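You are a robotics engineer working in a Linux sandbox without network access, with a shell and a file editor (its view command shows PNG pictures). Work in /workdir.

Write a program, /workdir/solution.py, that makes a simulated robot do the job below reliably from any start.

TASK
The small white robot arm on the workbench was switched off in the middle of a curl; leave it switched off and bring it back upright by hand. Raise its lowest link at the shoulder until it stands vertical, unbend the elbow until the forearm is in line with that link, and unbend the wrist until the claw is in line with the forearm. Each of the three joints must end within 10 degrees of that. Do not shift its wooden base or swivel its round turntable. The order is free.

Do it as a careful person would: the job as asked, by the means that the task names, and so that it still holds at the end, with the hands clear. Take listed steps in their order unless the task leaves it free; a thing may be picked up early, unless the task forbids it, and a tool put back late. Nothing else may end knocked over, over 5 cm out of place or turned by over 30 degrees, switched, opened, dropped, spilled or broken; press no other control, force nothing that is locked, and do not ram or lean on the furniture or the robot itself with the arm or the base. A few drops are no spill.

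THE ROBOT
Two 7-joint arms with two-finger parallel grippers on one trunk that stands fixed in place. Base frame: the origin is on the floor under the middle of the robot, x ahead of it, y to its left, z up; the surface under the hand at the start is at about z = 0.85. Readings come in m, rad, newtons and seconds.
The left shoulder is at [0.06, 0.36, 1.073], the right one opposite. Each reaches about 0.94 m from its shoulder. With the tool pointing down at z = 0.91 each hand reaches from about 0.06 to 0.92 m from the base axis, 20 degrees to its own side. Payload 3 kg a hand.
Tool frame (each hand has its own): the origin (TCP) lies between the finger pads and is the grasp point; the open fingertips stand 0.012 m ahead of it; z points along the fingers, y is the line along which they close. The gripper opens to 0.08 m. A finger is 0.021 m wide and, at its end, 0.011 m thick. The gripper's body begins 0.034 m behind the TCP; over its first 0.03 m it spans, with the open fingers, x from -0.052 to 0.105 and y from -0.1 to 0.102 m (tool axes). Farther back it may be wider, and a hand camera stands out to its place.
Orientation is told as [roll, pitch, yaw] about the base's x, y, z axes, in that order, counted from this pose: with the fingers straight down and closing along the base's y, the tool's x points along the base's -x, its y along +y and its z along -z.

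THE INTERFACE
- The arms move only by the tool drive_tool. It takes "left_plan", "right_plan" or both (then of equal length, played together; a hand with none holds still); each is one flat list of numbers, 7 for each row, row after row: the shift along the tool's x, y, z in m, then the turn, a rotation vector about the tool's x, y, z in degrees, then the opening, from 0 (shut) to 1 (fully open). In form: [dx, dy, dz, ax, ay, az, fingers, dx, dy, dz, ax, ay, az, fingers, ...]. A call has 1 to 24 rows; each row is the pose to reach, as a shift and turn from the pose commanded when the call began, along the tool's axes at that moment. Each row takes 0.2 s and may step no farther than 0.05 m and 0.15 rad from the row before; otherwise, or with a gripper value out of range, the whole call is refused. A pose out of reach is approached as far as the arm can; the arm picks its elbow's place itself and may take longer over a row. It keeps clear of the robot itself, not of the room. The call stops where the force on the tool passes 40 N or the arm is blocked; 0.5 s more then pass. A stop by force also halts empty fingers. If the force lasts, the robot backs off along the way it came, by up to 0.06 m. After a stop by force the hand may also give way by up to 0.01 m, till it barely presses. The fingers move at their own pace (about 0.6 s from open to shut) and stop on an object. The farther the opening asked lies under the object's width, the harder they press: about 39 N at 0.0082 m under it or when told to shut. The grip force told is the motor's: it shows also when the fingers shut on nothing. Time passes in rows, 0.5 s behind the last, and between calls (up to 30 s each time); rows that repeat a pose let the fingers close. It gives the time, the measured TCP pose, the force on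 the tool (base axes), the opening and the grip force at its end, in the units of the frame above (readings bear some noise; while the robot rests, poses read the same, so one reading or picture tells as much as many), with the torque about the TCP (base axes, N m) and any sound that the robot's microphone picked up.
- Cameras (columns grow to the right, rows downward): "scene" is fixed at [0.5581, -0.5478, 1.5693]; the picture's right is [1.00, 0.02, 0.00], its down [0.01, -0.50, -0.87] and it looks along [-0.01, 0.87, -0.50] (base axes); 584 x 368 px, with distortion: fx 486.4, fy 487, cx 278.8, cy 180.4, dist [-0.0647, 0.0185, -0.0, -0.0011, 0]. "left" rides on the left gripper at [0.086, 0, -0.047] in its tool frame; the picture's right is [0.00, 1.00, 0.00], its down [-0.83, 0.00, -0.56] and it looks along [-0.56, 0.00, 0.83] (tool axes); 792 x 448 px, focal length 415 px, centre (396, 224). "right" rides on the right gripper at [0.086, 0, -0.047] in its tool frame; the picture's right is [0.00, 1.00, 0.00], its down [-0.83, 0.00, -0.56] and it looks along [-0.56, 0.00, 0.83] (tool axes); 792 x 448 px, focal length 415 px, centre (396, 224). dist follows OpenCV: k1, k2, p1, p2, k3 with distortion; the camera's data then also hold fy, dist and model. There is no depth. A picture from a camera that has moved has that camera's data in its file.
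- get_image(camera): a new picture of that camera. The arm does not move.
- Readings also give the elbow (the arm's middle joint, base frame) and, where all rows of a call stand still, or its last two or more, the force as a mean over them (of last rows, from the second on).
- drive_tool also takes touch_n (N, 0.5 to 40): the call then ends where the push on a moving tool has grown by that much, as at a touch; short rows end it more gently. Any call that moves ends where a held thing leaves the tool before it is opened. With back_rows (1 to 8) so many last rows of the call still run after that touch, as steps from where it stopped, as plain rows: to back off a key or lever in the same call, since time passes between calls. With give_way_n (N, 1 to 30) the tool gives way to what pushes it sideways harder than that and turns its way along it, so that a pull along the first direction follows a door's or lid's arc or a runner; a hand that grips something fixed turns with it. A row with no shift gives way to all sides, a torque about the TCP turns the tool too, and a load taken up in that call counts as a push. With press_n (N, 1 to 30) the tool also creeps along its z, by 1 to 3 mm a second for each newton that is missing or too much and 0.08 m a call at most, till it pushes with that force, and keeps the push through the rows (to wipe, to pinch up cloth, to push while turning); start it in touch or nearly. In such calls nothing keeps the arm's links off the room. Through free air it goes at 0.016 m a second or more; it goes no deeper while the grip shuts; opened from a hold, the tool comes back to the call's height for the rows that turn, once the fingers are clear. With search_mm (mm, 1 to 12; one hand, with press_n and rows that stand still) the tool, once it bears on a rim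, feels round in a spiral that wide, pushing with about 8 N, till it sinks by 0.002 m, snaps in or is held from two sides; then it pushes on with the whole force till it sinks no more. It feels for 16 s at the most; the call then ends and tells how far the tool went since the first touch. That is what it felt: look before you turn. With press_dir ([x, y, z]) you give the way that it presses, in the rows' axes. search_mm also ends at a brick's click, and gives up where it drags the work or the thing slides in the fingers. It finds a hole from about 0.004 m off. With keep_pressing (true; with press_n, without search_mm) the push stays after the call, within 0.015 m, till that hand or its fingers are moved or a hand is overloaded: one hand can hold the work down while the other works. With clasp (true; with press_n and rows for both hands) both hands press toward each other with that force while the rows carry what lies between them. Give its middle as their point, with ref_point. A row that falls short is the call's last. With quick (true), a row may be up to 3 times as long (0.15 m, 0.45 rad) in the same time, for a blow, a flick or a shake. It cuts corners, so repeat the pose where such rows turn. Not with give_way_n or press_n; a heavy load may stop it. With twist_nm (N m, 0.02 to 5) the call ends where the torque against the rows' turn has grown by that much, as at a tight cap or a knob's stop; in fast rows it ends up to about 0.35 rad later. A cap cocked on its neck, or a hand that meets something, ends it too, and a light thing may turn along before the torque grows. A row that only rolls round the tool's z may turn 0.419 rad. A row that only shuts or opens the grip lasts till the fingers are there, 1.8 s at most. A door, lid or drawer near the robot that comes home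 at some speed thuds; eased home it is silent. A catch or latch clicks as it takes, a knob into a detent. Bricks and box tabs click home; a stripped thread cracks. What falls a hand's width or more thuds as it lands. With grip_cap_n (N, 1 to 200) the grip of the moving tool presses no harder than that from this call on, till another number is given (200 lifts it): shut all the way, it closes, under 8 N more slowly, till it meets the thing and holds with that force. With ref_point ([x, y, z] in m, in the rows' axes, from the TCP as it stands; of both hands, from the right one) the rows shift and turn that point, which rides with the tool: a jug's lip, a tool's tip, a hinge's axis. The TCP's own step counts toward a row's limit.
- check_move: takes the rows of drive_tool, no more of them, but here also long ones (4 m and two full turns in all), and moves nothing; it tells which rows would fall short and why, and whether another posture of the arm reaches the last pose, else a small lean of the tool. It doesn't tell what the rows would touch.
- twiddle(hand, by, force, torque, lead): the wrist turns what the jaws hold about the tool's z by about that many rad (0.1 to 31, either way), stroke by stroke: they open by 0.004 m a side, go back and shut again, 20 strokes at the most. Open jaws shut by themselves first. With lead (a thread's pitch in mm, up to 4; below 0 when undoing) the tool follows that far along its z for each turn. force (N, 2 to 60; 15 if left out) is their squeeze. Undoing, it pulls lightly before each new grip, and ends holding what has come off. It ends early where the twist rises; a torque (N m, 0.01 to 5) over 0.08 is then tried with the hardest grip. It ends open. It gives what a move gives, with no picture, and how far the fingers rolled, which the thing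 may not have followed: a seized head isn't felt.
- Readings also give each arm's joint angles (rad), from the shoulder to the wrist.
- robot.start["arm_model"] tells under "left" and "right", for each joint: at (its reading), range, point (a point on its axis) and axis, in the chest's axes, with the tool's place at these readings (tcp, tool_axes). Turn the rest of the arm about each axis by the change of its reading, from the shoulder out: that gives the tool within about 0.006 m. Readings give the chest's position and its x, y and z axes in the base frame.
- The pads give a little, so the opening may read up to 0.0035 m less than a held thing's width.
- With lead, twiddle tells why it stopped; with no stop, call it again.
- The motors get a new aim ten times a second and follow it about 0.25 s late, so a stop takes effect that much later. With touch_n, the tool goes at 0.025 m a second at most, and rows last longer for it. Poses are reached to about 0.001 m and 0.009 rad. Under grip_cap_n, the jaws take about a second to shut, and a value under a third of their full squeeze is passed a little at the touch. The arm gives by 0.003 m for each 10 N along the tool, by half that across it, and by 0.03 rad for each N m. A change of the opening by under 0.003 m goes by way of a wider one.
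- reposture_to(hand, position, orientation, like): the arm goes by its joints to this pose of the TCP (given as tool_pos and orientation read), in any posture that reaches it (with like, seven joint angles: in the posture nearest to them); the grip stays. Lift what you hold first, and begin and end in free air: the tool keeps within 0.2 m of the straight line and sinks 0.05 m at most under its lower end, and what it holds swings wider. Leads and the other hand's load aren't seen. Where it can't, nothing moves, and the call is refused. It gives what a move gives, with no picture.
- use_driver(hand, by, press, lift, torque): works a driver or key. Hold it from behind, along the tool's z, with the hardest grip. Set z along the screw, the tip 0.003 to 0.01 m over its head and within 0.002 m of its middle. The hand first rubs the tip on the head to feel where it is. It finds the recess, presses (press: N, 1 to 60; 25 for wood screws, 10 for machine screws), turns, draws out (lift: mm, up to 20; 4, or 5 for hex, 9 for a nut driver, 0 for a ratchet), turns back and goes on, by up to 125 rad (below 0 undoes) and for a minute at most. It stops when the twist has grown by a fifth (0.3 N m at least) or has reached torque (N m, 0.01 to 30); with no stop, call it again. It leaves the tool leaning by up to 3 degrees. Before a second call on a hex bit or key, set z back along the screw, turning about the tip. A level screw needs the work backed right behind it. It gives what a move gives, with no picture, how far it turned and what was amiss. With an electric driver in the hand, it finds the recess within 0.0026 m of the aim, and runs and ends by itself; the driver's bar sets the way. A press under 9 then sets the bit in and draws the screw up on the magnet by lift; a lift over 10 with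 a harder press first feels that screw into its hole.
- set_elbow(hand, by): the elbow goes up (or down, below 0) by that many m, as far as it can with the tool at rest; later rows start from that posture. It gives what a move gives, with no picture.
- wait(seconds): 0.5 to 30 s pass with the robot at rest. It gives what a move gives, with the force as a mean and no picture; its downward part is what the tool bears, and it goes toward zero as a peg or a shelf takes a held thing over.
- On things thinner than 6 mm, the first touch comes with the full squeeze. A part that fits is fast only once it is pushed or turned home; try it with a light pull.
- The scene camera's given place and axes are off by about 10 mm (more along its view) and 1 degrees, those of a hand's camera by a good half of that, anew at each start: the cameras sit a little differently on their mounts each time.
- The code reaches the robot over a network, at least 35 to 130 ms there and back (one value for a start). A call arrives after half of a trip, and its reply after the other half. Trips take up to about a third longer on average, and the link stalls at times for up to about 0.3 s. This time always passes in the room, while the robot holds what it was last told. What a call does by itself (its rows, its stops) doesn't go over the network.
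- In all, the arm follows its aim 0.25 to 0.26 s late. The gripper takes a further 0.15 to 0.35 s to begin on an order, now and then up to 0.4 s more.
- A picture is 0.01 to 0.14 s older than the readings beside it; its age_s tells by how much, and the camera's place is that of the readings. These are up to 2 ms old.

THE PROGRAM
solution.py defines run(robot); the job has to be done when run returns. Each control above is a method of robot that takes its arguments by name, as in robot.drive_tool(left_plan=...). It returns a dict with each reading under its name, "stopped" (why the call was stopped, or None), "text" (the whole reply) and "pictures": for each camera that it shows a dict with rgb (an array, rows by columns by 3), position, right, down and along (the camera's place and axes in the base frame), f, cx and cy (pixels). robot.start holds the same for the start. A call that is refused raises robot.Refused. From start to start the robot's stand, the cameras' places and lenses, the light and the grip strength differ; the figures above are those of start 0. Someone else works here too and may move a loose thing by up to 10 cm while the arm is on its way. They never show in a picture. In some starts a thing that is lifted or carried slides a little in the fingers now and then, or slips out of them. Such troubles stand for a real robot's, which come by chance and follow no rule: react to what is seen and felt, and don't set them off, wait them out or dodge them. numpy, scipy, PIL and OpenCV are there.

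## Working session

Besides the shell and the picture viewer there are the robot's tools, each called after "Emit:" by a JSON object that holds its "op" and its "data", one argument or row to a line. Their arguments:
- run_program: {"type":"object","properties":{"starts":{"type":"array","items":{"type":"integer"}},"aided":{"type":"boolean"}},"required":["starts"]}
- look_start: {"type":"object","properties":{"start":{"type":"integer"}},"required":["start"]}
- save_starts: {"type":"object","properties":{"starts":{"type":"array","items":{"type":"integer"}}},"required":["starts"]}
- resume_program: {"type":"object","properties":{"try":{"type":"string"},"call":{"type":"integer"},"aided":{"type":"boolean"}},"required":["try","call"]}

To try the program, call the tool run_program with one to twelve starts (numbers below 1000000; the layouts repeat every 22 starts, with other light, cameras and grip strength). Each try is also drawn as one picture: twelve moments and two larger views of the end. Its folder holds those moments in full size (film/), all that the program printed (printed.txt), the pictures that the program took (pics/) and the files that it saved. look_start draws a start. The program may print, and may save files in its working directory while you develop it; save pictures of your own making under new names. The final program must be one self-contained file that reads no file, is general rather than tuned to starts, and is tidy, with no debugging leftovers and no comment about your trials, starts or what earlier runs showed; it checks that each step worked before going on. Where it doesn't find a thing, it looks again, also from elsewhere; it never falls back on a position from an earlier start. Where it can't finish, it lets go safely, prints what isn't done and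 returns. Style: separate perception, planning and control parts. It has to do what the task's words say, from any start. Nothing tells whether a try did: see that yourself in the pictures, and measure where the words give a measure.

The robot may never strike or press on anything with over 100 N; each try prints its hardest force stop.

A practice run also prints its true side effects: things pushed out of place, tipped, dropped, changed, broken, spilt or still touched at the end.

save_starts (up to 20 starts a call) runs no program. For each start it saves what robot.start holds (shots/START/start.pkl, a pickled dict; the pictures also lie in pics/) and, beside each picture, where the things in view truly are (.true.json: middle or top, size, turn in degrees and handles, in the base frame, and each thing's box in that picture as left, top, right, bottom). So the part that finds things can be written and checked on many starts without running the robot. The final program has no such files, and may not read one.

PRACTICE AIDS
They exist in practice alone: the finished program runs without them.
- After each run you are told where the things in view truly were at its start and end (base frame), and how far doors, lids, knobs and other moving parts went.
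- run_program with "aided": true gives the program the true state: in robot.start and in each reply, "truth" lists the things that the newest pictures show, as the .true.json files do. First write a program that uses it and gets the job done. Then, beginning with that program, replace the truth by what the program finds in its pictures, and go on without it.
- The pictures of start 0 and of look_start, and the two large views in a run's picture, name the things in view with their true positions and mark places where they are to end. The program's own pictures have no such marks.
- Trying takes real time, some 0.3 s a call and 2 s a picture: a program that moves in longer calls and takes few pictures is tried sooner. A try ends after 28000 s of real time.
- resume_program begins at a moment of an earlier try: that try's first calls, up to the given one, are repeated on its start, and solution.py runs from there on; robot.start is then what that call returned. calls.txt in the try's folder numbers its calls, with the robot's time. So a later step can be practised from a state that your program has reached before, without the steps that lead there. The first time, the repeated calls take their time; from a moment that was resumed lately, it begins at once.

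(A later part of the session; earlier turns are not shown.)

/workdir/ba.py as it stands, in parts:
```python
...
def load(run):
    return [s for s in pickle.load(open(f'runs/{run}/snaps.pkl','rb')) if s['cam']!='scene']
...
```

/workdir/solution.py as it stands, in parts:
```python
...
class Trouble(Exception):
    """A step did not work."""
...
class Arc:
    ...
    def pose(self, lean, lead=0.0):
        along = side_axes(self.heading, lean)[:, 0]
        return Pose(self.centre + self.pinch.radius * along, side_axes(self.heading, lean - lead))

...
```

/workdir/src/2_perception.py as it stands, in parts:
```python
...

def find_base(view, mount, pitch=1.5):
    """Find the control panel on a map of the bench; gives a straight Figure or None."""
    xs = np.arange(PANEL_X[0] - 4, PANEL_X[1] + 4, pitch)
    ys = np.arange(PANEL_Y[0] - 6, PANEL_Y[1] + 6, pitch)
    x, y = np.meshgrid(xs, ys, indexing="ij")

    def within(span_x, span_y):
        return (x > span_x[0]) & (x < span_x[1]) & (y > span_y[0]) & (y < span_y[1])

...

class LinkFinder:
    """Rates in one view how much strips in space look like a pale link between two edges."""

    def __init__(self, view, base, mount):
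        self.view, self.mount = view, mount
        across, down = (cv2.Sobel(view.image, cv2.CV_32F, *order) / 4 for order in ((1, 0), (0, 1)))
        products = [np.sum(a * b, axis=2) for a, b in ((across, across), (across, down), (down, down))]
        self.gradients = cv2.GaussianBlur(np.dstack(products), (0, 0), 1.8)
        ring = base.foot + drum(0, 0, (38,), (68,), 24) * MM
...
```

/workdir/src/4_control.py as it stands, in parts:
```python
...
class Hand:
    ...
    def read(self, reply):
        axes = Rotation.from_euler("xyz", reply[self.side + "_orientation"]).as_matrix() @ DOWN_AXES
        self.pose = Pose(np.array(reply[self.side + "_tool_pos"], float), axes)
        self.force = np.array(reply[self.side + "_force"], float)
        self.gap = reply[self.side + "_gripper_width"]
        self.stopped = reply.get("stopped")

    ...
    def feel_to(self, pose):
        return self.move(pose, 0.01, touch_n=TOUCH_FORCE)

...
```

```bash
cd /workdir && sed -n '470,900p' solution.py
```

```text
# Planning
# ---------------------------------------------------------------------------

ALLOWED_BEND = 10 * DEG
# The bend that is left alone, by the number of tries that the joint has had.
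GOOD_BENDS = np.radians([4, 4, 6, 8, 8, np.inf])

DOWN_AXES = np.diag([-1.0, 1.0, -1.0])
# The tool in a link's axes: pointing along the joint axis, its camera toward the link's end.
SIDE_AXES = np.array([[0.0, 0.0, 1.0], [0.0, -1.0, 0.0], [1.0, 0.0, 0.0]])
# Joint angles at which either arm points ahead with room to roll its hand.
SIDE_POSTURE = [1.1, -0.3, 0.0, 2.3, -1.7, 0.9, -0.9]
OUTWARD = {"left": 1, "right": -1}

# Places for a hand with its fingers down, as (ahead, outward, up).
READY_SPOT = (0.42, 0.10, 1.33)
PARKING_SPOT = (0.38, 0.42, 1.30)
SEARCH_SPOTS = ((0.42, 0.15, 1.30), (0.30, 0.20, 1.35), (0.45, 0.35, 1.30))

# In the tool's axes: the camera, and the corners of the gripper's body that hang lowest.
CAMERA_PLACE = np.array([0.086, 0.0, -0.047])
CAMERA_LOOK = np.array([-0.563, 0.0, 0.827])
HAND_CORNERS = np.array([(x, side * y, -0.04) for x, y in ((-0.03, 0.102), (-0.052, 0.05)) for side in (-1, 1)])
CONTROLS_TOP = 50 * MM
CLEARANCE = 10 * MM

# The hand stops this far short of its grip to look, and feels its way from the first stop on.
STAND_OFFS = (0.12, 0.05)


@dataclass
class Pose:
    position: np.ndarray
    axes: np.ndarray

    def shifted(self, shift):
        """This pose moved along its own axes."""
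        return Pose(self.position + self.axes @ shift, self.axes)

    def backed(self, distance):
        return self.shifted((0, 0, -distance))

    def way_to(self, other):
        """Shift and rotation vector to another pose, in this pose's axes."""
        return ((other.position - self.position) @ self.axes,
                Rotation.from_matrix(self.axes.T @ other.axes).as_rotvec())

    def path_to(self, other, step, swing=0.13):
        shift, twist = self.way_to(other)
        count = int(np.ceil(max(np.linalg.norm(shift) / step, np.linalg.norm(twist) / swing, 1)))
        return [Pose(self.position + share * self.axes @ shift,
                     self.axes @ Rotation.from_rotvec(share * twist).as_matrix())
                for share in np.arange(1, count + 1) / count]


def side_axes(heading, lean, pitch=0.0):
    return turn("zyx", heading, pitch, -lean) @ SIDE_AXES


LOOKOUT = Pose(np.array([0.42, 0.0, 1.30]), side_axes(0, 0, 22 * DEG))


def hanging(side, x, outward, z):
    """A pose with the fingers down, on that hand's own side."""
    return Pose(np.array([x, OUTWARD[side] * outward, z]), DOWN_AXES)


def opposite(side):
    return "right" if side == "left" else "left"


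def working_side(base):
    """The hand that reaches across to the grips, as its wrist then has the most room."""
    grips = base.foot + turn("z", base.yaw) @ (0, 0.035, 0)
    return "right" if grips[1] - grips[0] * np.tan(base.yaw) > 0 else "left"


def view_pose(figure, target, distance, lean, swing, pitch):
    """The pose whose camera looks at the target; angles in degrees."""
    axes = side_axes(figure.heading + swing * DEG, lean * DEG, pitch * DEG)
    return Pose(target - axes @ (CAMERA_PLACE + distance * CAMERA_LOOK), axes)


def middle(figure):
    joints = figure.joints()
    return (joints.min(axis=0) + joints.max(axis=0)) / 2


def panel_views(base):
    """Poses that show the control panel along with the arm, the nearest first."""
    target = base.foot + turn("z", base.yaw) @ (-0.03, 0.04, 0.115)
    return [view_pose(base, target, 0.38, 0, 0, 10), view_pose(base, target, 0.45, 0, 0, 22), LOOKOUT]


def survey_views(figure, side, attempt):
    """Poses that differ enough to tell the camera's mount from the arm's place."""
    target = (3 * middle(figure) + figure.joints()[0]) / 4 + 0.012 * UP
    farther, pitch = 0.03 * attempt, 6 * attempt
    return [view_pose(figure, target, 0.32 + farther, -35, 0, pitch),
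            view_pose(figure, target, 0.30 + farther, 10, 25 * OUTWARD[side], pitch - 5),
            view_pose(figure, target, 0.32 + farther, 50, 0, pitch)]


def check_views(figure):
    return [view_pose(figure, middle(figure), 0.32, 50, 0, 0),
            view_pose(figure, middle(figure), 0.34, 0, 0, -5)]


def next_joint(figure, tries):
    """The lowest joint that needs another try, or None."""
    bent = np.flatnonzero(np.abs(figure.bends) > GOOD_BENDS[tries])
    return int(bent[0]) if len(bent) else None


@dataclass
class Pinch:
    """How a link is held: shallowly, by its near side, so as not to catch the wire on its back."""
    radius: float   # from the joint, along the link
    depth: float    # from the arm's middle plane, along the joint axis
    width: float    # of the link there
    lead: float     # the hand rolls this far ahead, as the pads give under the joint's friction
    overrun: float  # and it goes this far past straight, as the link has play between them


PINCHES = (Pinch(0.078, -0.018, 0.0285, 1.5 * DEG, 0.5 * DEG),
           Pinch(0.045, -0.015, 0.0205, 0.5 * DEG, 1.5 * DEG),
           Pinch(0.027, -0.006, 0.0217, 0.3 * DEG, 0.0))


class Arc:
    """The hand's way round one joint, from the link's present lean to straight."""

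    def __init__(self, figure, joint):
        self.joint, self.pinch, self.heading = joint, PINCHES[joint], figure.heading
        self.centre = figure.joints()[joint] + turn("z", self.heading) @ (self.pinch.depth, 0, 0)
        sense = np.sign(figure.bends[joint])
        self.start = figure.bends[:joint + 1].sum()
        self.goal = figure.bends[:joint].sum() - sense * self.pinch.overrun
        self.lead = sense * self.pinch.lead
        self.floor = figure.foot[2] + CONTROLS_TOP + CLEARANCE

    def pose(self, lean, lead=0.0):
        along = side_axes(self.heading, lean)[:, 0]
        return Pose(self.centre + self.pinch.radius * along, side_axes(self.heading, lean - lead))

    def stand_off(self, pose):
        """How far a pose stands back from the arc, along the joint axis."""
        return (self.centre - pose.position) @ turn("z", self.heading)[:, 0]

    def stages(self, step=5 * DEG):
        """The leans on the way, as a half-way and an end value for each stage."""
        count = int(np.ceil(abs(self.goal - self.start) / step))
        return np.linspace(self.start, self.goal, 2 * count + 1)[1:].reshape(count, 2)

    def waypoints(self):
        poses = [self.pose(lean) for lean in np.linspace(self.start, self.goal, 4)]
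        return [poses[0].backed(STAND_OFFS[0]), *poses, poses[-1].backed(STAND_OFFS[0])]

    def clears_controls(self):
        return all(pose.shifted(corner).position[2] > self.floor
                   for pose in self.waypoints() for corner in HAND_CORNERS)


# ---------------------------------------------------------------------------
# Control
# ---------------------------------------------------------------------------

MAX_ROWS = 24
FULL_GAP = 0.08
PINCH_OPENING = 0.75
PINCH_FORCE = 22
WIDTH_TOLERANCE = 3.5 * MM
TOUCH_FORCE = 2.0
MAX_ARC_FORCE = 8.0
# Per stage of an arc the hand yields this much to a push: m/N along its axes, and rad/(N m).
YIELD_SHIFT = np.array([0.07, 0.0, 0.12]) * MM
YIELD_ROLL = 0.03


class Hand:
    """One gripper: the pose it was sent to, and what it last reported."""

    def __init__(self, robot, side):
        self.robot, self.side = robot, side
        self.rest_posture = list(robot.start[side + "_joint angles"])
        self.read(robot.start)
        self.aim, self.opening = self.pose, 1.0

    def read(self, reply):
        axes = Rotation.from_euler("xyz", reply[self.side + "_orientation"]).as_matrix() @ DOWN_AXES
        self.pose = Pose(np.array(reply[self.side + "_tool_pos"], float), axes)
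        self.force = np.array(reply[self.side + "_force"], float)
        self.gap = reply[self.side + "_gripper_width"]
        self.stopped = reply.get("stopped")

    def is_at(self, pose):
        shift, twist = self.pose.way_to(pose)
        return np.linalg.norm(shift) < 10 * MM and np.linalg.norm(twist) < 3 * DEG

    def plan(self, poses):
        rows = [(*shift, *np.degrees(twist), self.opening) for shift, twist in map(self.aim.way_to, poses)]
        return {self.side + "_plan": [float(number) for row in rows for number in row]}

    def reaches(self, poses):
        return "fall short" not in self.robot.check_move(**self.plan(poses))["text"]

    def drive(self, poses, **options):
        """Follow the poses; tells whether the hand got to the last one."""
        for first in range(0, len(poses), MAX_ROWS):
            rows = poses[first:first + MAX_ROWS]
            reply = self.robot.drive_tool(**self.plan(rows), **options)
            self.read(reply)
            if self.stopped or not self.is_at(rows[-1]):
                self.aim = self.pose
                return False
            self.aim = rows[-1]
        return True

    def move(self, pose, step=0.04, **options):
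        return self.drive(self.aim.path_to(pose, step) + [pose] * 2, **options)

    def feel_to(self, pose):
        return self.move(pose, 0.01, touch_n=TOUCH_FORCE)

    def set_fingers(self, opening, **options):
        self.opening = opening
        self.drive([self.aim] * 5, **options)

    def reposture(self, pose, posture):
        with warnings.catch_warnings():
            warnings.simplefilter("ignore")
            orientation = Rotation.from_matrix(pose.axes @ DOWN_AXES).as_euler("xyz")
        self.read(self.robot.reposture_to(hand=self.side, position=pose.position.tolist(),
                                          orientation=orientation.tolist(), like=posture))
        self.aim = self.pose
        if not self.is_at(pose):
            raise Trouble(f"the {self.side} arm did not take up its posture")

    def look(self):
        return View(self.robot.get_image(camera=self.side)["pictures"][self.side], self.gap)

    def look_from(self, pose):
        """A picture from the pose, or from as near to it as the arm gets."""
        self.move(pose)
        if self.stopped:
            raise Trouble(f"the {self.side} hand was stopped on its way to look ({self.stopped})")
        return self.look()


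class Job:
    """The steps of the job, and what is known of the little arm between them."""

    def __init__(self, robot):
        self.robot = robot
        self.hands = {side: Hand(robot, side) for side in OUTWARD}
        self.hand = None
        self.mount = NOMINAL_MOUNT
        self.figure = self.as_found = None
        self.measured = False   # whether the figure has been seen since it was last touched
        self.at_link = False

    def locate(self):
        """Find the base in the start pictures, or else from other places."""
        for side in ("right", "left"):
            self.figure = find_base(View(self.robot.start["pictures"][side], FULL_GAP), NOMINAL_MOUNT)
            if self.figure:
                return
        for spot, side in product(SEARCH_SPOTS, OUTWARD):
            self.figure = find_base(self.hands[side].look_from(hanging(side, *spot)), NOMINAL_MOUNT)
            if self.figure:
                return
        raise Trouble("the little arm was not found")

    def take_up(self, side):
        """Park the other hand and bring this one to the lookout, pointing ahead."""
        hand, other = self.hands[side], self.hands[opposite(side)]
        if other is self.hand:
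            other.move(LOOKOUT)
            other.reposture(hanging(other.side, *READY_SPOT), other.rest_posture)
        self.hand, self.mount = None, NOMINAL_MOUNT
        if not (other.move(hanging(other.side, *PARKING_SPOT)) and hand.move(hanging(side, *READY_SPOT))):
            raise Trouble("the hands did not get to their places")
        hand.reposture(LOOKOUT, SIDE_POSTURE)
        self.hand = hand

    def sight_panel(self):
        for pose in panel_views(self.figure):
            view = self.hand.look_from(pose)
            base = find_base(view, self.mount)
            if base:
                return view, base
        raise Trouble("the little arm's control panel is out of sight")

    def survey(self):
        """Measure the little arm and the camera's mount from scratch."""
        self.measured = False
        for attempt in range(3):
            panel_view, base = self.sight_panel()
            rough = Figure(base.foot, base.yaw, 0.0, find_bends([panel_view], base, self.mount).bends)
            views = [panel_view] + [self.hand.look_from(pose)
                                    for pose in survey_views(rough, self.hand.side, attempt)]
            base, mount = fit(views, base, self.mount, BASE_SPREAD, MOUNT_SPREAD, bodies=[BASE], align=True)
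            figure, mount, self.measured = measure(views, base, mount, MOUNT_SPREAD)
            if self.measured:
                self.figure, self.mount = figure, mount
                return
        raise Trouble("the little arm's joints could not be made out")

    def check(self, expected):
        """Measure the bends again, from scratch if the base is not where it was."""
        views = [self.hand.look_from(pose) for pose in check_views(expected)]
        figure, _, self.measured = measure(views, expected, self.mount)
        if self.measured:
            self.figure = figure
        else:
            self.survey()

    def approach(self, arc):
        """Bring the open fingers round the link, looking on the way that it is still there."""
        hand, grip = self.hand, arc.pose(arc.start)
        hand.opening = PINCH_OPENING
        for stand_off, go in zip(STAND_OFFS, (hand.move, hand.feel_to)):
            if not go(grip.backed(stand_off)):
                raise Trouble("the way to the link is blocked")
            if not still_there(hand.look(), self.figure, self.mount, arc.joint):
                raise Trouble("the link is not where it was")
        if not hand.feel_to(grip):
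            raise Trouble("the fingers touched something on the way in")

    def pinch(self, arc):
        """Take the hand's own position error out of the arc, then close on the link."""
        hand = self.hand
        arc.centre = arc.centre + hand.aim.position - hand.pose.position
        hand.feel_to(arc.pose(arc.start))
        hand.set_fingers(0.0, grip_cap_n=PINCH_FORCE)
        self.check_hold(arc)

    def check_hold(self, arc):
        if abs(self.hand.gap - arc.pinch.width) > WIDTH_TOLERANCE:
            raise Trouble(f"the fingers stand {self.hand.gap / MM:.0f} mm apart, which is not the link's width")
        if np.linalg.norm(self.hand.force) > MAX_ARC_FORCE:
            raise Trouble(f"the link resists with {np.linalg.norm(self.hand.force):.0f} N")

    def lead_round(self, arc):
        """Turn the held link in short stages, yielding to every push that would drag the base."""
        hand, shift, lead = self.hand, np.zeros(3), arc.lead
        for half_way, end in arc.stages():
            push = hand.force @ hand.aim.axes
            shift += YIELD_SHIFT * push
            lead -= YIELD_ROLL * push[1] * arc.pinch.radius
            if not hand.drive([arc.pose(lean, lead).shifted(shift) for lean in (half_way, end, end, end)]):
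                raise Trouble("the hand could not follow the joint's arc")
            self.check_hold(arc)

    def let_go(self, arc):
        """Open the fingers and draw them straight back off the link."""
        hand = self.hand
        hand.set_fingers(PINCH_OPENING)
        if hand.gap < PINCH_OPENING * FULL_GAP - 10 * MM:
            raise Trouble("the fingers did not open")
        hand.move(hand.aim.backed(max(STAND_OFFS[0] - arc.stand_off(hand.aim), 0)), 0.02)
        if arc.stand_off(hand.pose) < STAND_OFFS[-1]:
            raise Trouble("the hand did not come away from the link")
        hand.opening, self.at_link = 1.0, False

    def straighten(self, arc):
        self.measured, self.at_link = False, True
        try:
            self.approach(arc)
            self.pinch(arc)
            self.lead_round(arc)
        except Trouble as trouble:
            print(f"At the {JOINT_NAMES[arc.joint]}, {trouble}; looking again.")
        finally:
            self.let_go(arc)

    def work(self):
        self.locate()
        self.take_up(working_side(self.figure))
        self.survey()
        self.as_found = self.figure
        tries = np.zeros(3, int)
        while (joint := next_joint(self.figure, tries)) is not None:
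            tries[joint] += 1
            arc = Arc(self.figure, joint)
            if not arc.clears_controls():
                raise Trouble(f"at the {JOINT_NAMES[joint]} the hand would come too near the controls")
            if self.hand.reaches(arc.waypoints()):
                self.straighten(arc)
                self.check(self.figure.straightened(joint))
            else:
                self.take_up(opposite(self.hand.side))
                self.survey()

    def withdraw(self):
        if self.hand and not self.at_link and not self.hand.move(LOOKOUT):
            raise Trouble("the hand did not get back to its lookout")

    def report(self):
        if not self.measured:
            print("Not done: shoulder, elbow and wrist could not be confirmed straight.")
            return
        for name, bend in zip(JOINT_NAMES, self.figure.bends):
            verdict = "Done" if abs(bend) < ALLOWED_BEND else "Not done"
            print(f"{verdict}: the {name} is {bend / DEG:+.1f} degrees from straight.")
        shift = np.linalg.norm((self.figure.foot - self.as_found.foot)[:2])
        print(f"The base is {shift / MM:.1f} mm from where it was found, and the turntable has turned by "
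              f"{(self.figure.heading - self.as_found.heading) / DEG:+.1f} degrees.")


def run(robot):
    job = Job(robot)
    for step in (job.work, job.withdraw):
        try:
            step()
        except (Trouble, robot.Refused) as trouble:
            print(f"Stopped: {trouble}.")
    job.report()
```

```bash
cd /workdir && python - <<'EOF'
s=open('src/4_control.py').read()
s=s.replace('''        hand.feel_to(arc.pose(arc.start))
''','''        if not hand.feel_to(arc.pose(arc.start)):
            raise Trouble("the open fingers touched something")
''')
open('src/4_control.py','w').write(s)
s=open('src/2_perception.py').read()
a=s.index('def find_base');b=s.index('class LinkFinder')
t=s[a:b].replace('pitch','cell_mm').replace('middle','map_centre')
s=s[:a]+t+s[b:]
open('src/2_perception.py','w').write(s)
import pickle
print({(c,round(p['f'],1),p['cx'],p['cy'],'dist' in p,p['rgb'].shape) for i in range(22) for c,p in pickle.load(open(f'shots/{i}/start.pkl','rb'))['pictures'].items() if c!='scene'})
EOF
cat src/*.py > solution.py && python -c "import solution" && awk 'length>118{print FNR": "length}' solution.py; grep -n -i -E "debug|pickle|open\(|truth|TODO" solution.py
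```

```text
{('left', 414.9, 396.0, 224.0, False, (448, 792, 3)), ('right', 414.9, 396.0, 224.0, False, (448, 792, 3))}
```

Emit:
{"op": "run_program", "data": {
  "starts": [1003,2417,3890,5121,6754,7308,8862,9495,10231,11876,12549,13004]
}}

```text
start 1003: the program ran to its end; ended at 159 s after 86 calls; force stops 0; side effects: none; picture: runs/011_start1003/film.png
truly, at the start (base frame, m): upper arm link middle [0.67, -0.072, 1.0], turned to 35.0 degrees (shut -90.0, open 90.0); forearm link middle [0.67, 0.011, 1.039], turned to 60.0 degrees (shut -75.0, open 105.0); wrist link middle [0.671, 0.078, 1.013], turned to 50.0 degrees (shut -90.0, open 90.0); long nylon spacer middle [0.864, 0.087, 1.197], turned -90.0 degrees; claw finger middle [0.659, 0.096, 0.987], slid to 0.0 (shut 0.0, open 0.017); large parts bin middle [0.907, 0.075, 1.211], turned -90.0 degrees; small parts bin middle [0.924, 0.205, 1.183], turned -90.0 degrees; hex nut middle [0.904, 0.339, 1.064], turned 12.0 degrees; hex nut middle [0.92, 0.34, 1.073], turned 63.0 degrees; hex nut middle [0.923, 0.327, 1.065], turned -5.0 degrees; small parts bin middle [0.927, 0.333, 1.087], turned -90.0 degrees; large parts bin middle [0.907, 0.443, 1.168], turned -90.0 degrees; hex nut middle [0.937, 0.326, 1.074], turned 46.0 degrees; hex nut middle [0.927, 0.348, 1.065], turned -22.0 degrees; hex nut middle [0.949, 0.332, 1.082], turned 80.0 degrees; long linear bearing middle [0.947, 0.422, 1.181], turned -89.0 degrees
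truly, at the end (base frame, m): upper arm link middle [0.671, -0.11, 1.012], turned to -0.2 degrees (shut -90.0, open 90.0); forearm link middle [0.671, -0.111, 1.117], turned to 0.1 degrees (shut -75.0, open 105.0); wrist link middle [0.671, -0.111, 1.196], turned to -1.2 degrees (shut -90.0, open 90.0); claw finger middle [0.66, -0.112, 1.227], slid to 0.0 (shut 0.0, open 0.017); arm power switch middle [0.579, -0.037, 0.89], slid to 0.0 (shut 0.0, open 0.014)
truly, parts that move: upper arm link turns from -90 (shut) to 90 (open) degrees: 35 at the start, -0.6 to 35 on the way, -0.2 at the end; forearm link turns from -75 (shut) to 105 (open) degrees: 60 at the start, 0.1 to 60.4 on the way, 0.1 at the end; wrist link turns from -90 (shut) to 90 (open) degrees: 50 at the start, -1.2 to 51.1 on the way, -1.2 at the end; claw finger slides from 0 (shut) to 17 (open) mm: 0 at the start, 0 to 0 on the way, 0 at the end; arm power switch slides from 0 (shut) to 14 (open) mm: 0 at the start, 0 to 0 on the way, 0 at the end; curl key slides from 0 (shut) to 2 (open) mm: -0 at the start, -0 to -0 on the way, -0 at the end; home key slides from 0 (shut) to 2 (open) mm: -0 at the start, -0 to -0 on the way, -0 at the end; turn dial turns from -70 (shut) to 70 (open) degrees: 0 at the start, 0 to 0 on the way, 0 at the end
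Done: the shoulder is +0.0 degrees from straight.
Done: the elbow is -0.1 degrees from straight.
Done: the wrist is -1.2 degrees from straight.
The base is 0.5 mm from where it was found, and the turntable has turned by +0.4 degrees.

start 2417: the program ran to its end; ended at 161 s after 86 calls; force stops 0; side effects: none; picture: runs/011_start2417/film.png
truly, at the start (base frame, m): upper arm link middle [0.67, -0.021, 1.0], turned to 35.0 degrees (shut -90.0, open 90.0); forearm link middle [0.67, 0.061, 1.039], turned to 60.0 degrees (shut -75.0, open 105.0); wrist link middle [0.671, 0.128, 1.013], turned to 50.0 degrees (shut -90.0, open 90.0); long nylon spacer middle [0.864, 0.137, 1.197], turned -90.0 degrees; claw finger middle [0.659, 0.146, 0.987], slid to 0.0 (shut 0.0, open 0.017)
truly, at the end (base frame, m): upper arm link middle [0.67, -0.061, 1.012], turned to -1.2 degrees (shut -90.0, open 90.0); forearm link middle [0.67, -0.063, 1.117], turned to 0.6 degrees (shut -75.0, open 105.0); wrist link middle [0.671, -0.064, 1.196], turned to -0.6 degrees (shut -90.0, open 90.0); claw finger middle [0.659, -0.065, 1.227], slid to 0.0 (shut 0.0, open 0.017); arm power switch middle [0.578, 0.013, 0.89], slid to 0.0 (shut 0.0, open 0.014); curl key middle [0.579, -0.033, 0.884], slid to -0.0 (shut 0.0, open 0.002)
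truly, parts that move: upper arm link turns from -90 (shut) to 90 (open) degrees: 35 at the start, -1.6 to 35 on the way, -1.2 at the end; forearm link turns from -75 (shut) to 105 (open) degrees: 60 at the start, 0.6 to 60.4 on the way, 0.6 at the end; wrist link turns from -90 (shut) to 90 (open) degrees: 50 at the start, -0.6 to 51.2 on the way, -0.6 at the end; claw finger slides from 0 (shut) to 17 (open) mm: 0 at the start, 0 to 0 on the way, 0 at the end; arm power switch slides from 0 (shut) to 14 (open) mm: 0 at the start, 0 to 0 on the way, 0 at the end; curl key slides from 0 (shut) to 2 (open) mm: -0 at the start, -0 to -0 on the way, -0 at the end; home key slides from 0 (shut) to 2 (open) mm: -0 at the start, -0 to -0 on the way, -0 at the end; turn dial turns from -70 (shut) to 70 (open) degrees: 0 at the start, 0 to 0 on the way, 0 at the end
Done: the shoulder is -1.1 degrees from straight.
Done: the elbow is +0.6 degrees from straight.
Done: the wrist is -0.1 degrees from straight.
The base is 0.3 mm from where it was found, and the turntable has turned by -0.4 degrees.

start 3890: the program ran to its end; ended at 157 s after 86 calls; force stops 0; side effects: none; picture: runs/011_start3890/film.png
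truly, at the start (base frame, m): upper arm link middle [0.67, -0.021, 1.0], turned to 35.0 degrees (shut -90.0, open 90.0); forearm link middle [0.67, 0.061, 1.039], turned to 60.0 degrees (shut -75.0, open 105.0); wrist link middle [0.671, 0.128, 1.013], turned to 50.0 degrees (shut -90.0, open 90.0); long nylon spacer middle [0.864, 0.137, 1.197], turned -90.0 degrees; claw finger middle [0.659, 0.146, 0.987], slid to 0.0 (shut 0.0, open 0.017); hex bolt middle [0.888, 0.125, 1.186], turned 88.0 degrees; large parts bin middle [0.907, 0.125, 1.211], turned -90.0 degrees; small parts bin middle [0.924, 0.256, 1.183], turned -90.0 degrees; hex bolt middle [0.912, 0.126, 1.187], turned -95.0 degrees; hex nut middle [0.92, 0.39, 1.073], turned 63.0 degrees; large parts bin middle [0.907, 0.493, 1.168], turned -90.0 degrees
truly, at the end (base frame, m): upper arm link middle [0.67, -0.059, 1.012], turned to -0.5 degrees (shut -90.0, open 90.0); forearm link middle [0.67, -0.061, 1.117], turned to -0.7 degrees (shut -75.0, open 105.0); wrist link middle [0.671, -0.062, 1.196], turned to -0.2 degrees (shut -90.0, open 90.0); claw finger middle [0.659, -0.063, 1.227], slid to 0.0 (shut 0.0, open 0.017); arm power switch middle [0.578, 0.014, 0.89], slid to 0.0 (shut 0.0, open 0.014); curl key middle [0.579, -0.032, 0.884], slid to -0.0 (shut 0.0, open 0.002); home key middle [0.579, -0.059, 0.884], slid to -0.0 (shut 0.0, open 0.002)
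truly, parts that move: upper arm link turns from -90 (shut) to 90 (open) degrees: 35 at the start, -1.6 to 35 on the way, -0.5 at the end; forearm link turns from -75 (shut) to 105 (open) degrees: 60 at the start, -0.7 to 60.4 on the way, -0.7 at the end; wrist link turns from -90 (shut) to 90 (open) degrees: 50 at the start, -0.2 to 51.4 on the way, -0.2 at the end; claw finger slides from 0 (shut) to 17 (open) mm: 0 at the start, 0 to 0 on the way, 0 at the end; arm power switch slides from 0 (shut) to 14 (open) mm: 0 at the start, 0 to 0 on the way, 0 at the end; curl key slides from 0 (shut) to 2 (open) mm: -0 at the start, -0 to -0 on the way, -0 at the end; home key slides from 0 (shut) to 2 (open) mm: -0 at the start, -0 to -0 on the way, -0 at the end; turn dial turns from -70 (shut) to 70 (open) degrees: 0 at the start, 0 to 0 on the way, -0 at the end
Done: the shoulder is -0.2 degrees from straight.
Done: the elbow is -0.8 degrees from straight.
Done: the wrist is +0.3 degrees from straight.
The base is 0.8 mm from where it was found, and the turntable has turned by -0.3 degrees.

start 5121: the program ran to its end; ended at 150 s after 86 calls; force stops 0; side effects: none; picture: runs/011_start5121/film.png
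truly, at the start (base frame, m): upper arm link middle [0.67, -0.021, 1.0], turned to 35.0 degrees (shut -90.0, open 90.0); forearm link middle [0.67, 0.061, 1.039], turned to 60.0 degrees (shut -75.0, open 105.0); wrist link middle [0.671, 0.128, 1.013], turned to 50.0 degrees (shut -90.0, open 90.0); turn dial middle [0.573, -0.125, 0.893], turned to 0.0 degrees (shut -70.0, open 70.0); arm turntable middle [0.67, -0.06, 0.923], turned to 0.0 degrees (shut -135.0, open 135.0); grip key middle [0.579, -0.087, 0.884], slid to -0.0 (shut 0.0, open 0.002); claw finger middle [0.659, 0.146, 0.987], slid to 0.0 (shut 0.0, open 0.017); home key middle [0.579, -0.06, 0.884], slid to -0.0 (shut 0.0, open 0.002)
truly, at the end (base frame, m): upper arm link middle [0.67, -0.061, 1.012], turned to -0.7 degrees (shut -90.0, open 90.0); forearm link middle [0.67, -0.062, 1.117], turned to 0.2 degrees (shut -75.0, open 105.0); wrist link middle [0.671, -0.062, 1.196], turned to 0.1 degrees (shut -90.0, open 90.0); claw finger middle [0.659, -0.062, 1.227], slid to 0.0 (shut 0.0, open 0.017); arm power switch middle [0.578, 0.013, 0.89], slid to 0.0 (shut 0.0, open 0.014); curl key middle [0.579, -0.033, 0.884], slid to -0.0 (shut 0.0, open 0.002); home key middle [0.579, -0.06, 0.884], slid to -0.0 (shut 0.0, open 0.002)
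truly, parts that move: upper arm link turns from -90 (shut) to 90 (open) degrees: 35 at the start, -1.1 to 35.1 on the way, -0.7 at the end; forearm link turns from -75 (shut) to 105 (open) degrees: 60 at the start, 0.2 to 60.4 on the way, 0.2 at the end; wrist link turns from -90 (shut) to 90 (open) degrees: 50 at the start, 0.1 to 51.5 on the way, 0.1 at the end; turn dial turns from -70 (shut) to 70 (open) degrees: 0 at the start, 0 to 0 on the way, 0 at the end; arm turntable turns from -135 (shut) to 135 (open) degrees: 0 at the start, -1.3 to 0 on the way, -1.3 at the end; grip key slides from 0 (shut) to 2 (open) mm: -0 at the start, -0 to -0 on the way, -0 at the end; claw finger slides from 0 (shut) to 17 (open) mm: 0 at the start, 0 to 0 on the way, 0 at the end; home key slides from 0 (shut) to 2 (open) mm: -0 at the start, -0 to -0 on the way, -0 at the end
Done: the shoulder is -0.6 degrees from straight.
Done: the elbow is +0.2 degrees from straight.
Done: the wrist is +0.4 degrees from straight.
The base is 0.2 mm from where it was found, and the turntable has turned by -1.4 degrees.

start 6754: the program ran to its end; ended at 159 s after 86 calls; force stops 0; side effects: none; picture: runs/011_start6754/film.png
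truly, at the start (base frame, m): upper arm link middle [0.67, 0.029, 1.0], turned to 35.0 degrees (shut -90.0, open 90.0); forearm link middle [0.67, 0.111, 1.039], turned to 60.0 degrees (shut -75.0, open 105.0); wrist link middle [0.671, 0.178, 1.013], turned to 50.0 degrees (shut -90.0, open 90.0); claw finger middle [0.659, 0.196, 0.987], slid to 0.0 (shut 0.0, open 0.017)
truly, at the end (base frame, m): upper arm link middle [0.67, -0.011, 1.012], turned to -0.6 degrees (shut -90.0, open 90.0); forearm link middle [0.67, -0.011, 1.117], turned to 0.8 degrees (shut -75.0, open 105.0); wrist link middle [0.671, -0.011, 1.196], turned to -0.4 degrees (shut -90.0, open 90.0); claw finger middle [0.659, -0.011, 1.227], slid to 0.0 (shut 0.0, open 0.017); turn dial middle [0.573, -0.075, 0.893], turned to 0.0 degrees (shut -70.0, open 70.0); arm power switch middle [0.578, 0.063, 0.89], slid to 0.0 (shut 0.0, open 0.014); home key middle [0.579, -0.01, 0.884], slid to -0.0 (shut 0.0, open 0.002); curl key middle [0.579, 0.017, 0.884], slid to -0.0 (shut 0.0, open 0.002); grip key middle [0.579, -0.037, 0.884], slid to -0.0 (shut 0.0, open 0.002)
truly, parts that move: upper arm link turns from -90 (shut) to 90 (open) degrees: 35 at the start, -0.7 to 35.1 on the way, -0.6 at the end; forearm link turns from -75 (shut) to 105 (open) degrees: 60 at the start, 0.8 to 60.4 on the way, 0.8 at the end; wrist link turns from -90 (shut) to 90 (open) degrees: 50 at the start, -0.4 to 51.2 on the way, -0.4 at the end; claw finger slides from 0 (shut) to 17 (open) mm: 0 at the start, 0 to 0 on the way, 0 at the end; turn dial turns from -70 (shut) to 70 (open) degrees: 0 at the start, 0 to 0 on the way, 0 at the end; arm power switch slides from 0 (shut) to 14 (open) mm: 0 at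 the start, 0 to 0 on the way, 0 at the end; home key slides from 0 (shut) to 2 (open) mm: -0 at the start, -0 to -0 on the way, -0 at the end; curl key slides from 0 (shut) to 2 (open) mm: -0 at the start, -0 to -0 on the way, -0 at the end
Done: the shoulder is -0.4 degrees from straight.
Done: the elbow is +0.7 degrees from straight.
Done: the wrist is +0.0 degrees from straight.
The base is 0.2 mm from where it was found, and the turntable has turned by -0.2 degrees.

start 7308: the program ran to its end; ended at 156 s after 86 calls; force stops 0; side effects: none; picture: runs/011_start7308/film.png
truly, at the start (base frame, m): upper arm link middle [0.67, -0.071, 1.0], turned to 35.0 degrees (shut -90.0, open 90.0); forearm link middle [0.67, 0.011, 1.039], turned to 60.0 degrees (shut -75.0, open 105.0); wrist link middle [0.671, 0.078, 1.013], turned to 50.0 degrees (shut -90.0, open 90.0); claw finger middle [0.659, 0.096, 0.987], slid to 0.0 (shut 0.0, open 0.017); long nylon spacer middle [0.864, 0.087, 1.197], turned -90.0 degrees; turn dial middle [0.573, -0.175, 0.893], turned to 0.0 degrees (shut -70.0, open 70.0)
truly, at the end (base frame, m): upper arm link middle [0.671, -0.108, 1.012], turned to -0.0 degrees (shut -90.0, open 90.0); forearm link middle [0.671, -0.108, 1.117], turned to -0.2 degrees (shut -75.0, open 105.0); wrist link middle [0.671, -0.108, 1.196], turned to -0.2 degrees (shut -90.0, open 90.0); claw finger middle [0.66, -0.108, 1.227], slid to 0.0 (shut 0.0, open 0.017); arm power switch middle [0.579, -0.035, 0.89], slid to 0.0 (shut 0.0, open 0.014)
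truly, parts that move: upper arm link turns from -90 (shut) to 90 (open) degrees: 35 at the start, -0.4 to 35 on the way, -0 at the end; forearm link turns from -75 (shut) to 105 (open) degrees: 60 at the start, -0.3 to 60.4 on the way, -0.2 at the end; wrist link turns from -90 (shut) to 90 (open) degrees: 50 at the start, -0.2 to 51.1 on the way, -0.2 at the end; claw finger slides from 0 (shut) to 17 (open) mm: 0 at the start, 0 to 0 on the way, 0 at the end; turn dial turns from -70 (shut) to 70 (open) degrees: 0 at the start, 0 to 0 on the way, -0 at the end; arm power switch slides from 0 (shut) to 14 (open) mm: 0 at the start, 0 to 0 on the way, 0 at the end; curl key slides from 0 (shut) to 2 (open) mm: -0 at the start, -0 to -0 on the way, -0 at the end; home key slides from 0 (shut) to 2 (open) mm: -0 at the start, -0 to -0 on the way, -0 at the end
Done: the shoulder is +0.0 degrees from straight.
Done: the elbow is -0.1 degrees from straight.
Done: the wrist is +0.3 degrees from straight.
The base is 2.8 mm from where it was found, and the turntable has turned by -1.3 degrees.

start 8862: the program ran to its end; ended at 154 s after 86 calls; force stops 0; side effects: none; picture: runs/011_start8862/film.png
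truly, at the start (base frame, m): upper arm link middle [0.67, -0.021, 1.0], turned to 35.0 degrees (shut -90.0, open 90.0); forearm link middle [0.67, 0.061, 1.039], turned to 60.0 degrees (shut -75.0, open 105.0); wrist link middle [0.671, 0.128, 1.013], turned to 50.0 degrees (shut -90.0, open 90.0)
truly, at the end (base frame, m): upper arm link middle [0.67, -0.059, 1.012], turned to 0.5 degrees (shut -90.0, open 90.0); forearm link middle [0.67, -0.059, 1.117], turned to -0.5 degrees (shut -75.0, open 105.0); wrist link middle [0.671, -0.059, 1.196], turned to 0.0 degrees (shut -90.0, open 90.0); claw finger middle [0.659, -0.059, 1.227], slid to 0.0 (shut 0.0, open 0.017); arm power switch middle [0.578, 0.013, 0.89], slid to 0.0 (shut 0.0, open 0.014); curl key middle [0.579, -0.033, 0.884], slid to -0.0 (shut 0.0, open 0.002); home key middle [0.579, -0.06, 0.884], slid to -0.0 (shut 0.0, open 0.002)
truly, parts that move: upper arm link turns from -90 (shut) to 90 (open) degrees: 35 at the start, -0.1 to 35 on the way, 0.5 at the end; forearm link turns from -75 (shut) to 105 (open) degrees: 60 at the start, -0.5 to 60.4 on the way, -0.5 at the end; wrist link turns from -90 (shut) to 90 (open) degrees: 50 at the start, -0 to 51.3 on the way, 0 at the end; claw finger slides from 0 (shut) to 17 (open) mm: 0 at the start, 0 to 0 on the way, 0 at the end; arm power switch slides from 0 (shut) to 14 (open) mm: 0 at the start, 0 to 0 on the way, 0 at the end; curl key slides from 0 (shut) to 2 (open) mm: -0 at the start, -0 to -0 on the way, -0 at the end; home key slides from 0 (shut) to 2 (open) mm: -0 at the start, -0 to -0 on the way, -0 at the end; grip key slides from 0 (shut) to 2 (open) mm: -0 at the start, -0 to -0 on the way, -0 at the end
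Done: the shoulder is +0.7 degrees from straight.
Done: the elbow is -0.8 degrees from straight.
Done: the wrist is +0.5 degrees from straight.
The base is 0.5 mm from where it was found, and the turntable has turned by -0.2 degrees.

start 9495: the program ran to its end; ended at 160 s after 86 calls; force stops 0; side effects: none; picture: runs/011_start9495/film.png
truly, at the start (base frame, m): upper arm link middle [0.67, -0.071, 1.0], turned to 35.0 degrees (shut -90.0, open 90.0); forearm link middle [0.67, 0.011, 1.039], turned to 60.0 degrees (shut -75.0, open 105.0); wrist link middle [0.671, 0.078, 1.013], turned to 50.0 degrees (shut -90.0, open 90.0); long nylon spacer middle [0.864, 0.087, 1.197], turned -90.0 degrees; claw finger middle [0.659, 0.096, 0.987], slid to 0.0 (shut 0.0, open 0.017); hex bolt middle [0.888, 0.075, 1.186], turned 88.0 degrees; small parts bin middle [0.924, 0.206, 1.183], turned -90.0 degrees; large parts bin middle [0.907, 0.075, 1.211], turned -90.0 degrees; hex bolt middle [0.912, 0.076, 1.187], turned -95.0 degrees; hex bolt middle [0.934, 0.075, 1.187], turned 93.0 degrees; hex bolt middle [0.955, 0.075, 1.187], turned -90.0 degrees; hex nut middle [0.904, 0.339, 1.064], turned 12.0 degrees; large parts bin middle [0.907, 0.443, 1.168], turned -90.0 degrees; hex nut middle [0.92, 0.34, 1.073], turned 63.0 degrees; hex nut middle [0.923, 0.327, 1.065], turned -5.0 degrees; small parts bin middle [0.927, 0.333, 1.087], turned -90.0 degrees
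truly, at the end (base frame, m): upper arm link middle [0.67, -0.11, 1.012], turned to -1.4 degrees (shut -90.0, open 90.0); forearm link middle [0.67, -0.113, 1.117], turned to -0.6 degrees (shut -75.0, open 105.0); wrist link middle [0.671, -0.116, 1.196], turned to 0.1 degrees (shut -90.0, open 90.0); claw finger middle [0.659, -0.117, 1.227], slid to 0.0 (shut 0.0, open 0.017); arm power switch middle [0.578, -0.035, 0.89], slid to 0.0 (shut 0.0, open 0.014)
truly, parts that move: upper arm link turns from -90 (shut) to 90 (open) degrees: 35 at the start, -2 to 35 on the way, -1.4 at the end; forearm link turns from -75 (shut) to 105 (open) degrees: 60 at the start, -0.6 to 60.4 on the way, -0.6 at the end; wrist link turns from -90 (shut) to 90 (open) degrees: 50 at the start, 0.1 to 51.2 on the way, 0.1 at the end; claw finger slides from 0 (shut) to 17 (open) mm: 0 at the start, 0 to 0 on the way, 0 at the end; arm power switch slides from 0 (shut) to 14 (open) mm: 0 at the start, 0 to 0 on the way, 0 at the end; curl key slides from 0 (shut) to 2 (open) mm: -0 at the start, -0 to -0 on the way, -0 at the end; home key slides from 0 (shut) to 2 (open) mm: -0 at the start, -0 to -0 on the way, -0 at the end; grip key slides from 0 (shut) to 2 (open) mm: -0 at the start, -0 to -0 on the way, -0 at the end
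Done: the shoulder is -1.4 degrees from straight.
Done: the elbow is -0.6 degrees from straight.
Done: the wrist is +0.4 degrees from straight.
The base is 1.7 mm from where it was found, and the turntable has turned by -0.3 degrees.

start 10231: the program ran to its end; ended at 156 s after 86 calls; force stops 0; side effects: none; picture: runs/011_start10231/film.png
truly, at the start (base frame, m): upper arm link middle [0.67, -0.071, 1.0], turned to 35.0 degrees (shut -90.0, open 90.0); forearm link middle [0.67, 0.011, 1.039], turned to 60.0 degrees (shut -75.0, open 105.0); wrist link middle [0.671, 0.078, 1.013], turned to 50.0 degrees (shut -90.0, open 90.0); claw finger middle [0.659, 0.096, 0.987], slid to 0.0 (shut 0.0, open 0.017); large parts bin middle [0.907, 0.075, 1.211], turned -90.0 degrees; turn dial middle [0.573, -0.175, 0.893], turned to 0.0 degrees (shut -70.0, open 70.0); small parts bin middle [0.924, 0.206, 1.183], turned -90.0 degrees
truly, at the end (base frame, m): upper arm link middle [0.67, -0.11, 1.012], turned to -0.3 degrees (shut -90.0, open 90.0); forearm link middle [0.67, -0.11, 1.117], turned to 0.6 degrees (shut -75.0, open 105.0); wrist link middle [0.671, -0.11, 1.196], turned to -0.3 degrees (shut -90.0, open 90.0); claw finger middle [0.659, -0.11, 1.227], slid to 0.0 (shut 0.0, open 0.017); arm power switch middle [0.578, -0.037, 0.89], slid to 0.0 (shut 0.0, open 0.014)
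truly, parts that move: upper arm link turns from -90 (shut) to 90 (open) degrees: 35 at the start, -1 to 35 on the way, -0.3 at the end; forearm link turns from -75 (shut) to 105 (open) degrees: 60 at the start, 0.6 to 60.4 on the way, 0.6 at the end; wrist link turns from -90 (shut) to 90 (open) degrees: 50 at the start, -0.3 to 51.2 on the way, -0.3 at the end; claw finger slides from 0 (shut) to 17 (open) mm: 0 at the start, 0 to 0 on the way, 0 at the end; turn dial turns from -70 (shut) to 70 (open) degrees: 0 at the start, 0 to 0 on the way, -0 at the end; arm power switch slides from 0 (shut) to 14 (open) mm: 0 at the start, 0 to 0 on the way, 0 at the end; curl key slides from 0 (shut) to 2 (open) mm: -0 at the start, -0 to -0 on the way, -0 at the end; home key slides from 0 (shut) to 2 (open) mm: -0 at the start, -0 to -0 on the way, -0 at the end
Done: the shoulder is +0.1 degrees from straight.
Done: the elbow is +0.4 degrees from straight.
Done: the wrist is -0.1 degrees from straight.
The base is 1.3 mm from where it was found, and the turntable has turned by -0.0 degrees.

start 11876: the program ran to its end; ended at 191 s after 100 calls; force stops 0; side effects: none; picture: runs/011_start11876/film.png
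truly, at the start (base frame, m): upper arm link middle [0.67, -0.022, 1.0], turned to 35.0 degrees (shut -90.0, open 90.0); forearm link middle [0.67, 0.061, 1.039], turned to 60.0 degrees (shut -75.0, open 105.0); wrist link middle [0.671, 0.128, 1.013], turned to 50.0 degrees (shut -90.0, open 90.0); long nylon spacer middle [0.864, 0.137, 1.197], turned -90.0 degrees; short linear bearing middle [0.873, 0.478, 1.168], turned -91.0 degrees; hex bolt middle [0.888, 0.125, 1.186], turned 88.0 degrees; small parts bin middle [0.924, 0.255, 1.183], turned -90.0 degrees; claw finger middle [0.659, 0.146, 0.987], slid to 0.0 (shut 0.0, open 0.017); large parts bin middle [0.907, 0.125, 1.211], turned -90.0 degrees; hex bolt middle [0.912, 0.126, 1.187], turned -95.0 degrees; large parts bin middle [0.907, 0.493, 1.168], turned -90.0 degrees; ball bearing middle [0.915, 0.515, 1.179], turned -13.0 degrees; hex bolt middle [0.934, 0.124, 1.187], turned 93.0 degrees; ball bearing middle [0.914, 0.514, 1.167], turned -24.0 degrees; hex nut middle [0.904, 0.389, 1.064], turned 12.0 degrees; long linear bearing middle [0.947, 0.472, 1.181], turned -89.0 degrees
truly, at the end (base frame, m): upper arm link middle [0.673, -0.061, 1.012], turned to -1.8 degrees (shut -90.0, open 90.0); forearm link middle [0.673, -0.064, 1.117], turned to 0.9 degrees (shut -75.0, open 105.0); wrist link middle [0.673, -0.065, 1.196], turned to -0.3 degrees (shut -90.0, open 90.0); claw finger middle [0.662, -0.066, 1.227], slid to 0.0 (shut 0.0, open 0.017); arm power switch middle [0.581, 0.014, 0.89], slid to 0.0 (shut 0.0, open 0.014); curl key middle [0.582, -0.032, 0.884], slid to -0.0 (shut 0.0, open 0.002)
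truly, parts that move: upper arm link turns from -90 (shut) to 90 (open) degrees: 35 at the start, -2.5 to 35 on the way, -1.8 at the end; forearm link turns from -75 (shut) to 105 (open) degrees: 60 at the start, 0.9 to 60.4 on the way, 0.9 at the end; wrist link turns from -90 (shut) to 90 (open) degrees: 50 at the start, -0.3 to 51.4 on the way, -0.3 at the end; claw finger slides from 0 (shut) to 17 (open) mm: 0 at the start, 0 to 0 on the way, 0 at the end; arm power switch slides from 0 (shut) to 14 (open) mm: 0 at the start, 0 to 0 on the way, 0 at the end; curl key slides from 0 (shut) to 2 (open) mm: -0 at the start, -0 to -0 on the way, -0 at the end; home key slides from 0 (shut) to 2 (open) mm: -0 at the start, -0 to -0 on the way, -0 at the end; grip key slides from 0 (shut) to 2 (open) mm: -0 at the start, -0 to -0 on the way, -0 at the end
At the wrist, the link resists with 9 N; looking again.
Done: the shoulder is -1.4 degrees from straight.
Done: the elbow is +0.5 degrees from straight.
Done: the wrist is +0.5 degrees from straight.
The base is 2.4 mm from where it was found, and the turntable has turned by -0.3 degrees.

start 12549: the program ran to its end; ended at 156 s after 86 calls; force stops 0; side effects: none; picture: runs/011_start12549/film.png
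truly, at the start (base frame, m): upper arm link middle [0.67, 0.029, 1.0], turned to 35.0 degrees (shut -90.0, open 90.0); forearm link middle [0.67, 0.111, 1.039], turned to 60.0 degrees (shut -75.0, open 105.0); wrist link middle [0.671, 0.178, 1.013], turned to 50.0 degrees (shut -90.0, open 90.0); long nylon spacer middle [0.864, 0.187, 1.197], turned -90.0 degrees; hex bolt middle [0.888, 0.175, 1.186], turned 88.0 degrees; claw finger middle [0.659, 0.196, 0.987], slid to 0.0 (shut 0.0, open 0.017); large parts bin middle [0.907, 0.175, 1.211], turned -90.0 degrees; small parts bin middle [0.924, 0.306, 1.183], turned -90.0 degrees; hex bolt middle [0.912, 0.176, 1.187], turned -95.0 degrees; hex bolt middle [0.934, 0.175, 1.187], turned 93.0 degrees; hex bolt middle [0.955, 0.175, 1.187], turned -90.0 degrees; hex nut middle [0.904, 0.439, 1.064], turned 12.0 degrees; hex nut middle [0.92, 0.44, 1.073], turned 63.0 degrees; large parts bin middle [0.907, 0.543, 1.168], turned -90.0 degrees; hex nut middle [0.923, 0.427, 1.065], turned -5.0 degrees; small parts bin middle [0.927, 0.433, 1.087], turned -90.0 degrees
truly, at the end (base frame, m): upper arm link middle [0.67, -0.011, 1.012], turned to -1.1 degrees (shut -90.0, open 90.0); forearm link middle [0.67, -0.012, 1.117], turned to 1.7 degrees (shut -75.0, open 105.0); wrist link middle [0.671, -0.011, 1.196], turned to -0.2 degrees (shut -90.0, open 90.0); claw finger middle [0.659, -0.011, 1.227], slid to 0.0 (shut 0.0, open 0.017); turn dial middle [0.573, -0.075, 0.893], turned to -0.0 degrees (shut -70.0, open 70.0); arm power switch middle [0.578, 0.063, 0.89], slid to 0.0 (shut 0.0, open 0.014); home key middle [0.579, -0.01, 0.884], slid to -0.0 (shut 0.0, open 0.002); curl key middle [0.579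, 0.017, 0.884], slid to -0.0 (shut 0.0, open 0.002); grip key middle [0.579, -0.037, 0.884], slid to -0.0 (shut 0.0, open 0.002)
truly, parts that move: upper arm link turns from -90 (shut) to 90 (open) degrees: 35 at the start, -1.3 to 35 on the way, -1.1 at the end; forearm link turns from -75 (shut) to 105 (open) degrees: 60 at the start, 1.7 to 60.4 on the way, 1.7 at the end; wrist link turns from -90 (shut) to 90 (open) degrees: 50 at the start, -0.2 to 51.1 on the way, -0.2 at the end; claw finger slides from 0 (shut) to 17 (open) mm: 0 at the start, 0 to 0 on the way, 0 at the end; turn dial turns from -70 (shut) to 70 (open) degrees: 0 at the start, 0 to 0 on the way, -0 at the end; arm power switch slides from 0 (shut) to 14 (open) mm: 0 at the start, 0 to 0 on the way, 0 at the end; home key slides from 0 (shut) to 2 (open) mm: -0 at the start, -0 to -0 on the way, -0 at the end; curl key slides from 0 (shut) to 2 (open) mm: -0 at the start, -0 to -0 on the way, -0 at the end
Done: the shoulder is -0.8 degrees from straight.
Done: the elbow is +1.4 degrees from straight.
Done: the wrist is -0.2 degrees from straight.
The base is 1.0 mm from where it was found, and the turntable has turned by +0.6 degrees.

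start 13004: the program ran to its end; ended at 161 s after 86 calls; force stops 0; side effects: none; picture: runs/011_start13004/film.png
truly, at the start (base frame, m): upper arm link middle [0.67, -0.022, 1.0], turned to 35.0 degrees (shut -90.0, open 90.0); forearm link middle [0.67, 0.061, 1.039], turned to 60.0 degrees (shut -75.0, open 105.0); wrist link middle [0.671, 0.128, 1.013], turned to 50.0 degrees (shut -90.0, open 90.0); claw finger middle [0.659, 0.146, 0.987], slid to 0.0 (shut 0.0, open 0.017); large parts bin middle [0.907, 0.125, 1.211], turned -90.0 degrees; large parts bin middle [0.907, 0.493, 1.168], turned -90.0 degrees; hex nut middle [0.904, 0.389, 1.064], turned 12.0 degrees; hex nut middle [0.92, 0.39, 1.073], turned 63.0 degrees; hex nut middle [0.923, 0.377, 1.065], turned -5.0 degrees; small parts bin middle [0.927, 0.383, 1.087], turned -90.0 degrees; hex nut middle [0.927, 0.398, 1.065], turned -22.0 degrees; hex nut middle [0.937, 0.376, 1.074], turned 46.0 degrees; hex nut middle [0.949, 0.382, 1.082], turned 80.0 degrees; hex nut middle [0.943, 0.367, 1.066], turned -39.0 degrees; hex nut middle [0.946, 0.387, 1.066], turned -56.0 degrees; hex nut middle [0.965, 0.374, 1.067], turned -73.0 degrees
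truly, at the end (base frame, m): upper arm link middle [0.67, -0.061, 1.012], turned to -0.7 degrees (shut -90.0, open 90.0); forearm link middle [0.67, -0.062, 1.117], turned to 0.2 degrees (shut -75.0, open 105.0); wrist link middle [0.67, -0.063, 1.196], turned to -0.7 degrees (shut -90.0, open 90.0); claw finger middle [0.659, -0.063, 1.227], slid to 0.0 (shut 0.0, open 0.017); arm power switch middle [0.578, 0.013, 0.89], slid to 0.0 (shut 0.0, open 0.014); curl key middle [0.579, -0.033, 0.884], slid to -0.0 (shut 0.0, open 0.002); home key middle [0.579, -0.06, 0.884], slid to -0.0 (shut 0.0, open 0.002)
truly, parts that move: upper arm link turns from -90 (shut) to 90 (open) degrees: 35 at the start, -1.2 to 35 on the way, -0.7 at the end; forearm link turns from -75 (shut) to 105 (open) degrees: 60 at the start, 0.1 to 60.4 on the way, 0.2 at the end; wrist link turns from -90 (shut) to 90 (open) degrees: 50 at the start, -0.7 to 51.3 on the way, -0.7 at the end; claw finger slides from 0 (shut) to 17 (open) mm: 0 at the start, 0 to 0 on the way, 0 at the end; arm power switch slides from 0 (shut) to 14 (open) mm: 0 at the start, 0 to 0 on the way, 0 at the end; curl key slides from 0 (shut) to 2 (open) mm: -0 at the start, -0 to -0 on the way, -0 at the end; home key slides from 0 (shut) to 2 (open) mm: -0 at the start, -0 to -0 on the way, -0 at the end; grip key slides from 0 (shut) to 2 (open) mm: -0 at the start, -0 to -0 on the way, -0 at the end
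Done: the shoulder is -0.5 degrees from straight.
Done: the elbow is +0.1 degrees from straight.
Done: the wrist is -0.2 degrees from straight.
The base is 0.5 mm from where it was found, and the turntable has turned by -0.4 degrees.
```

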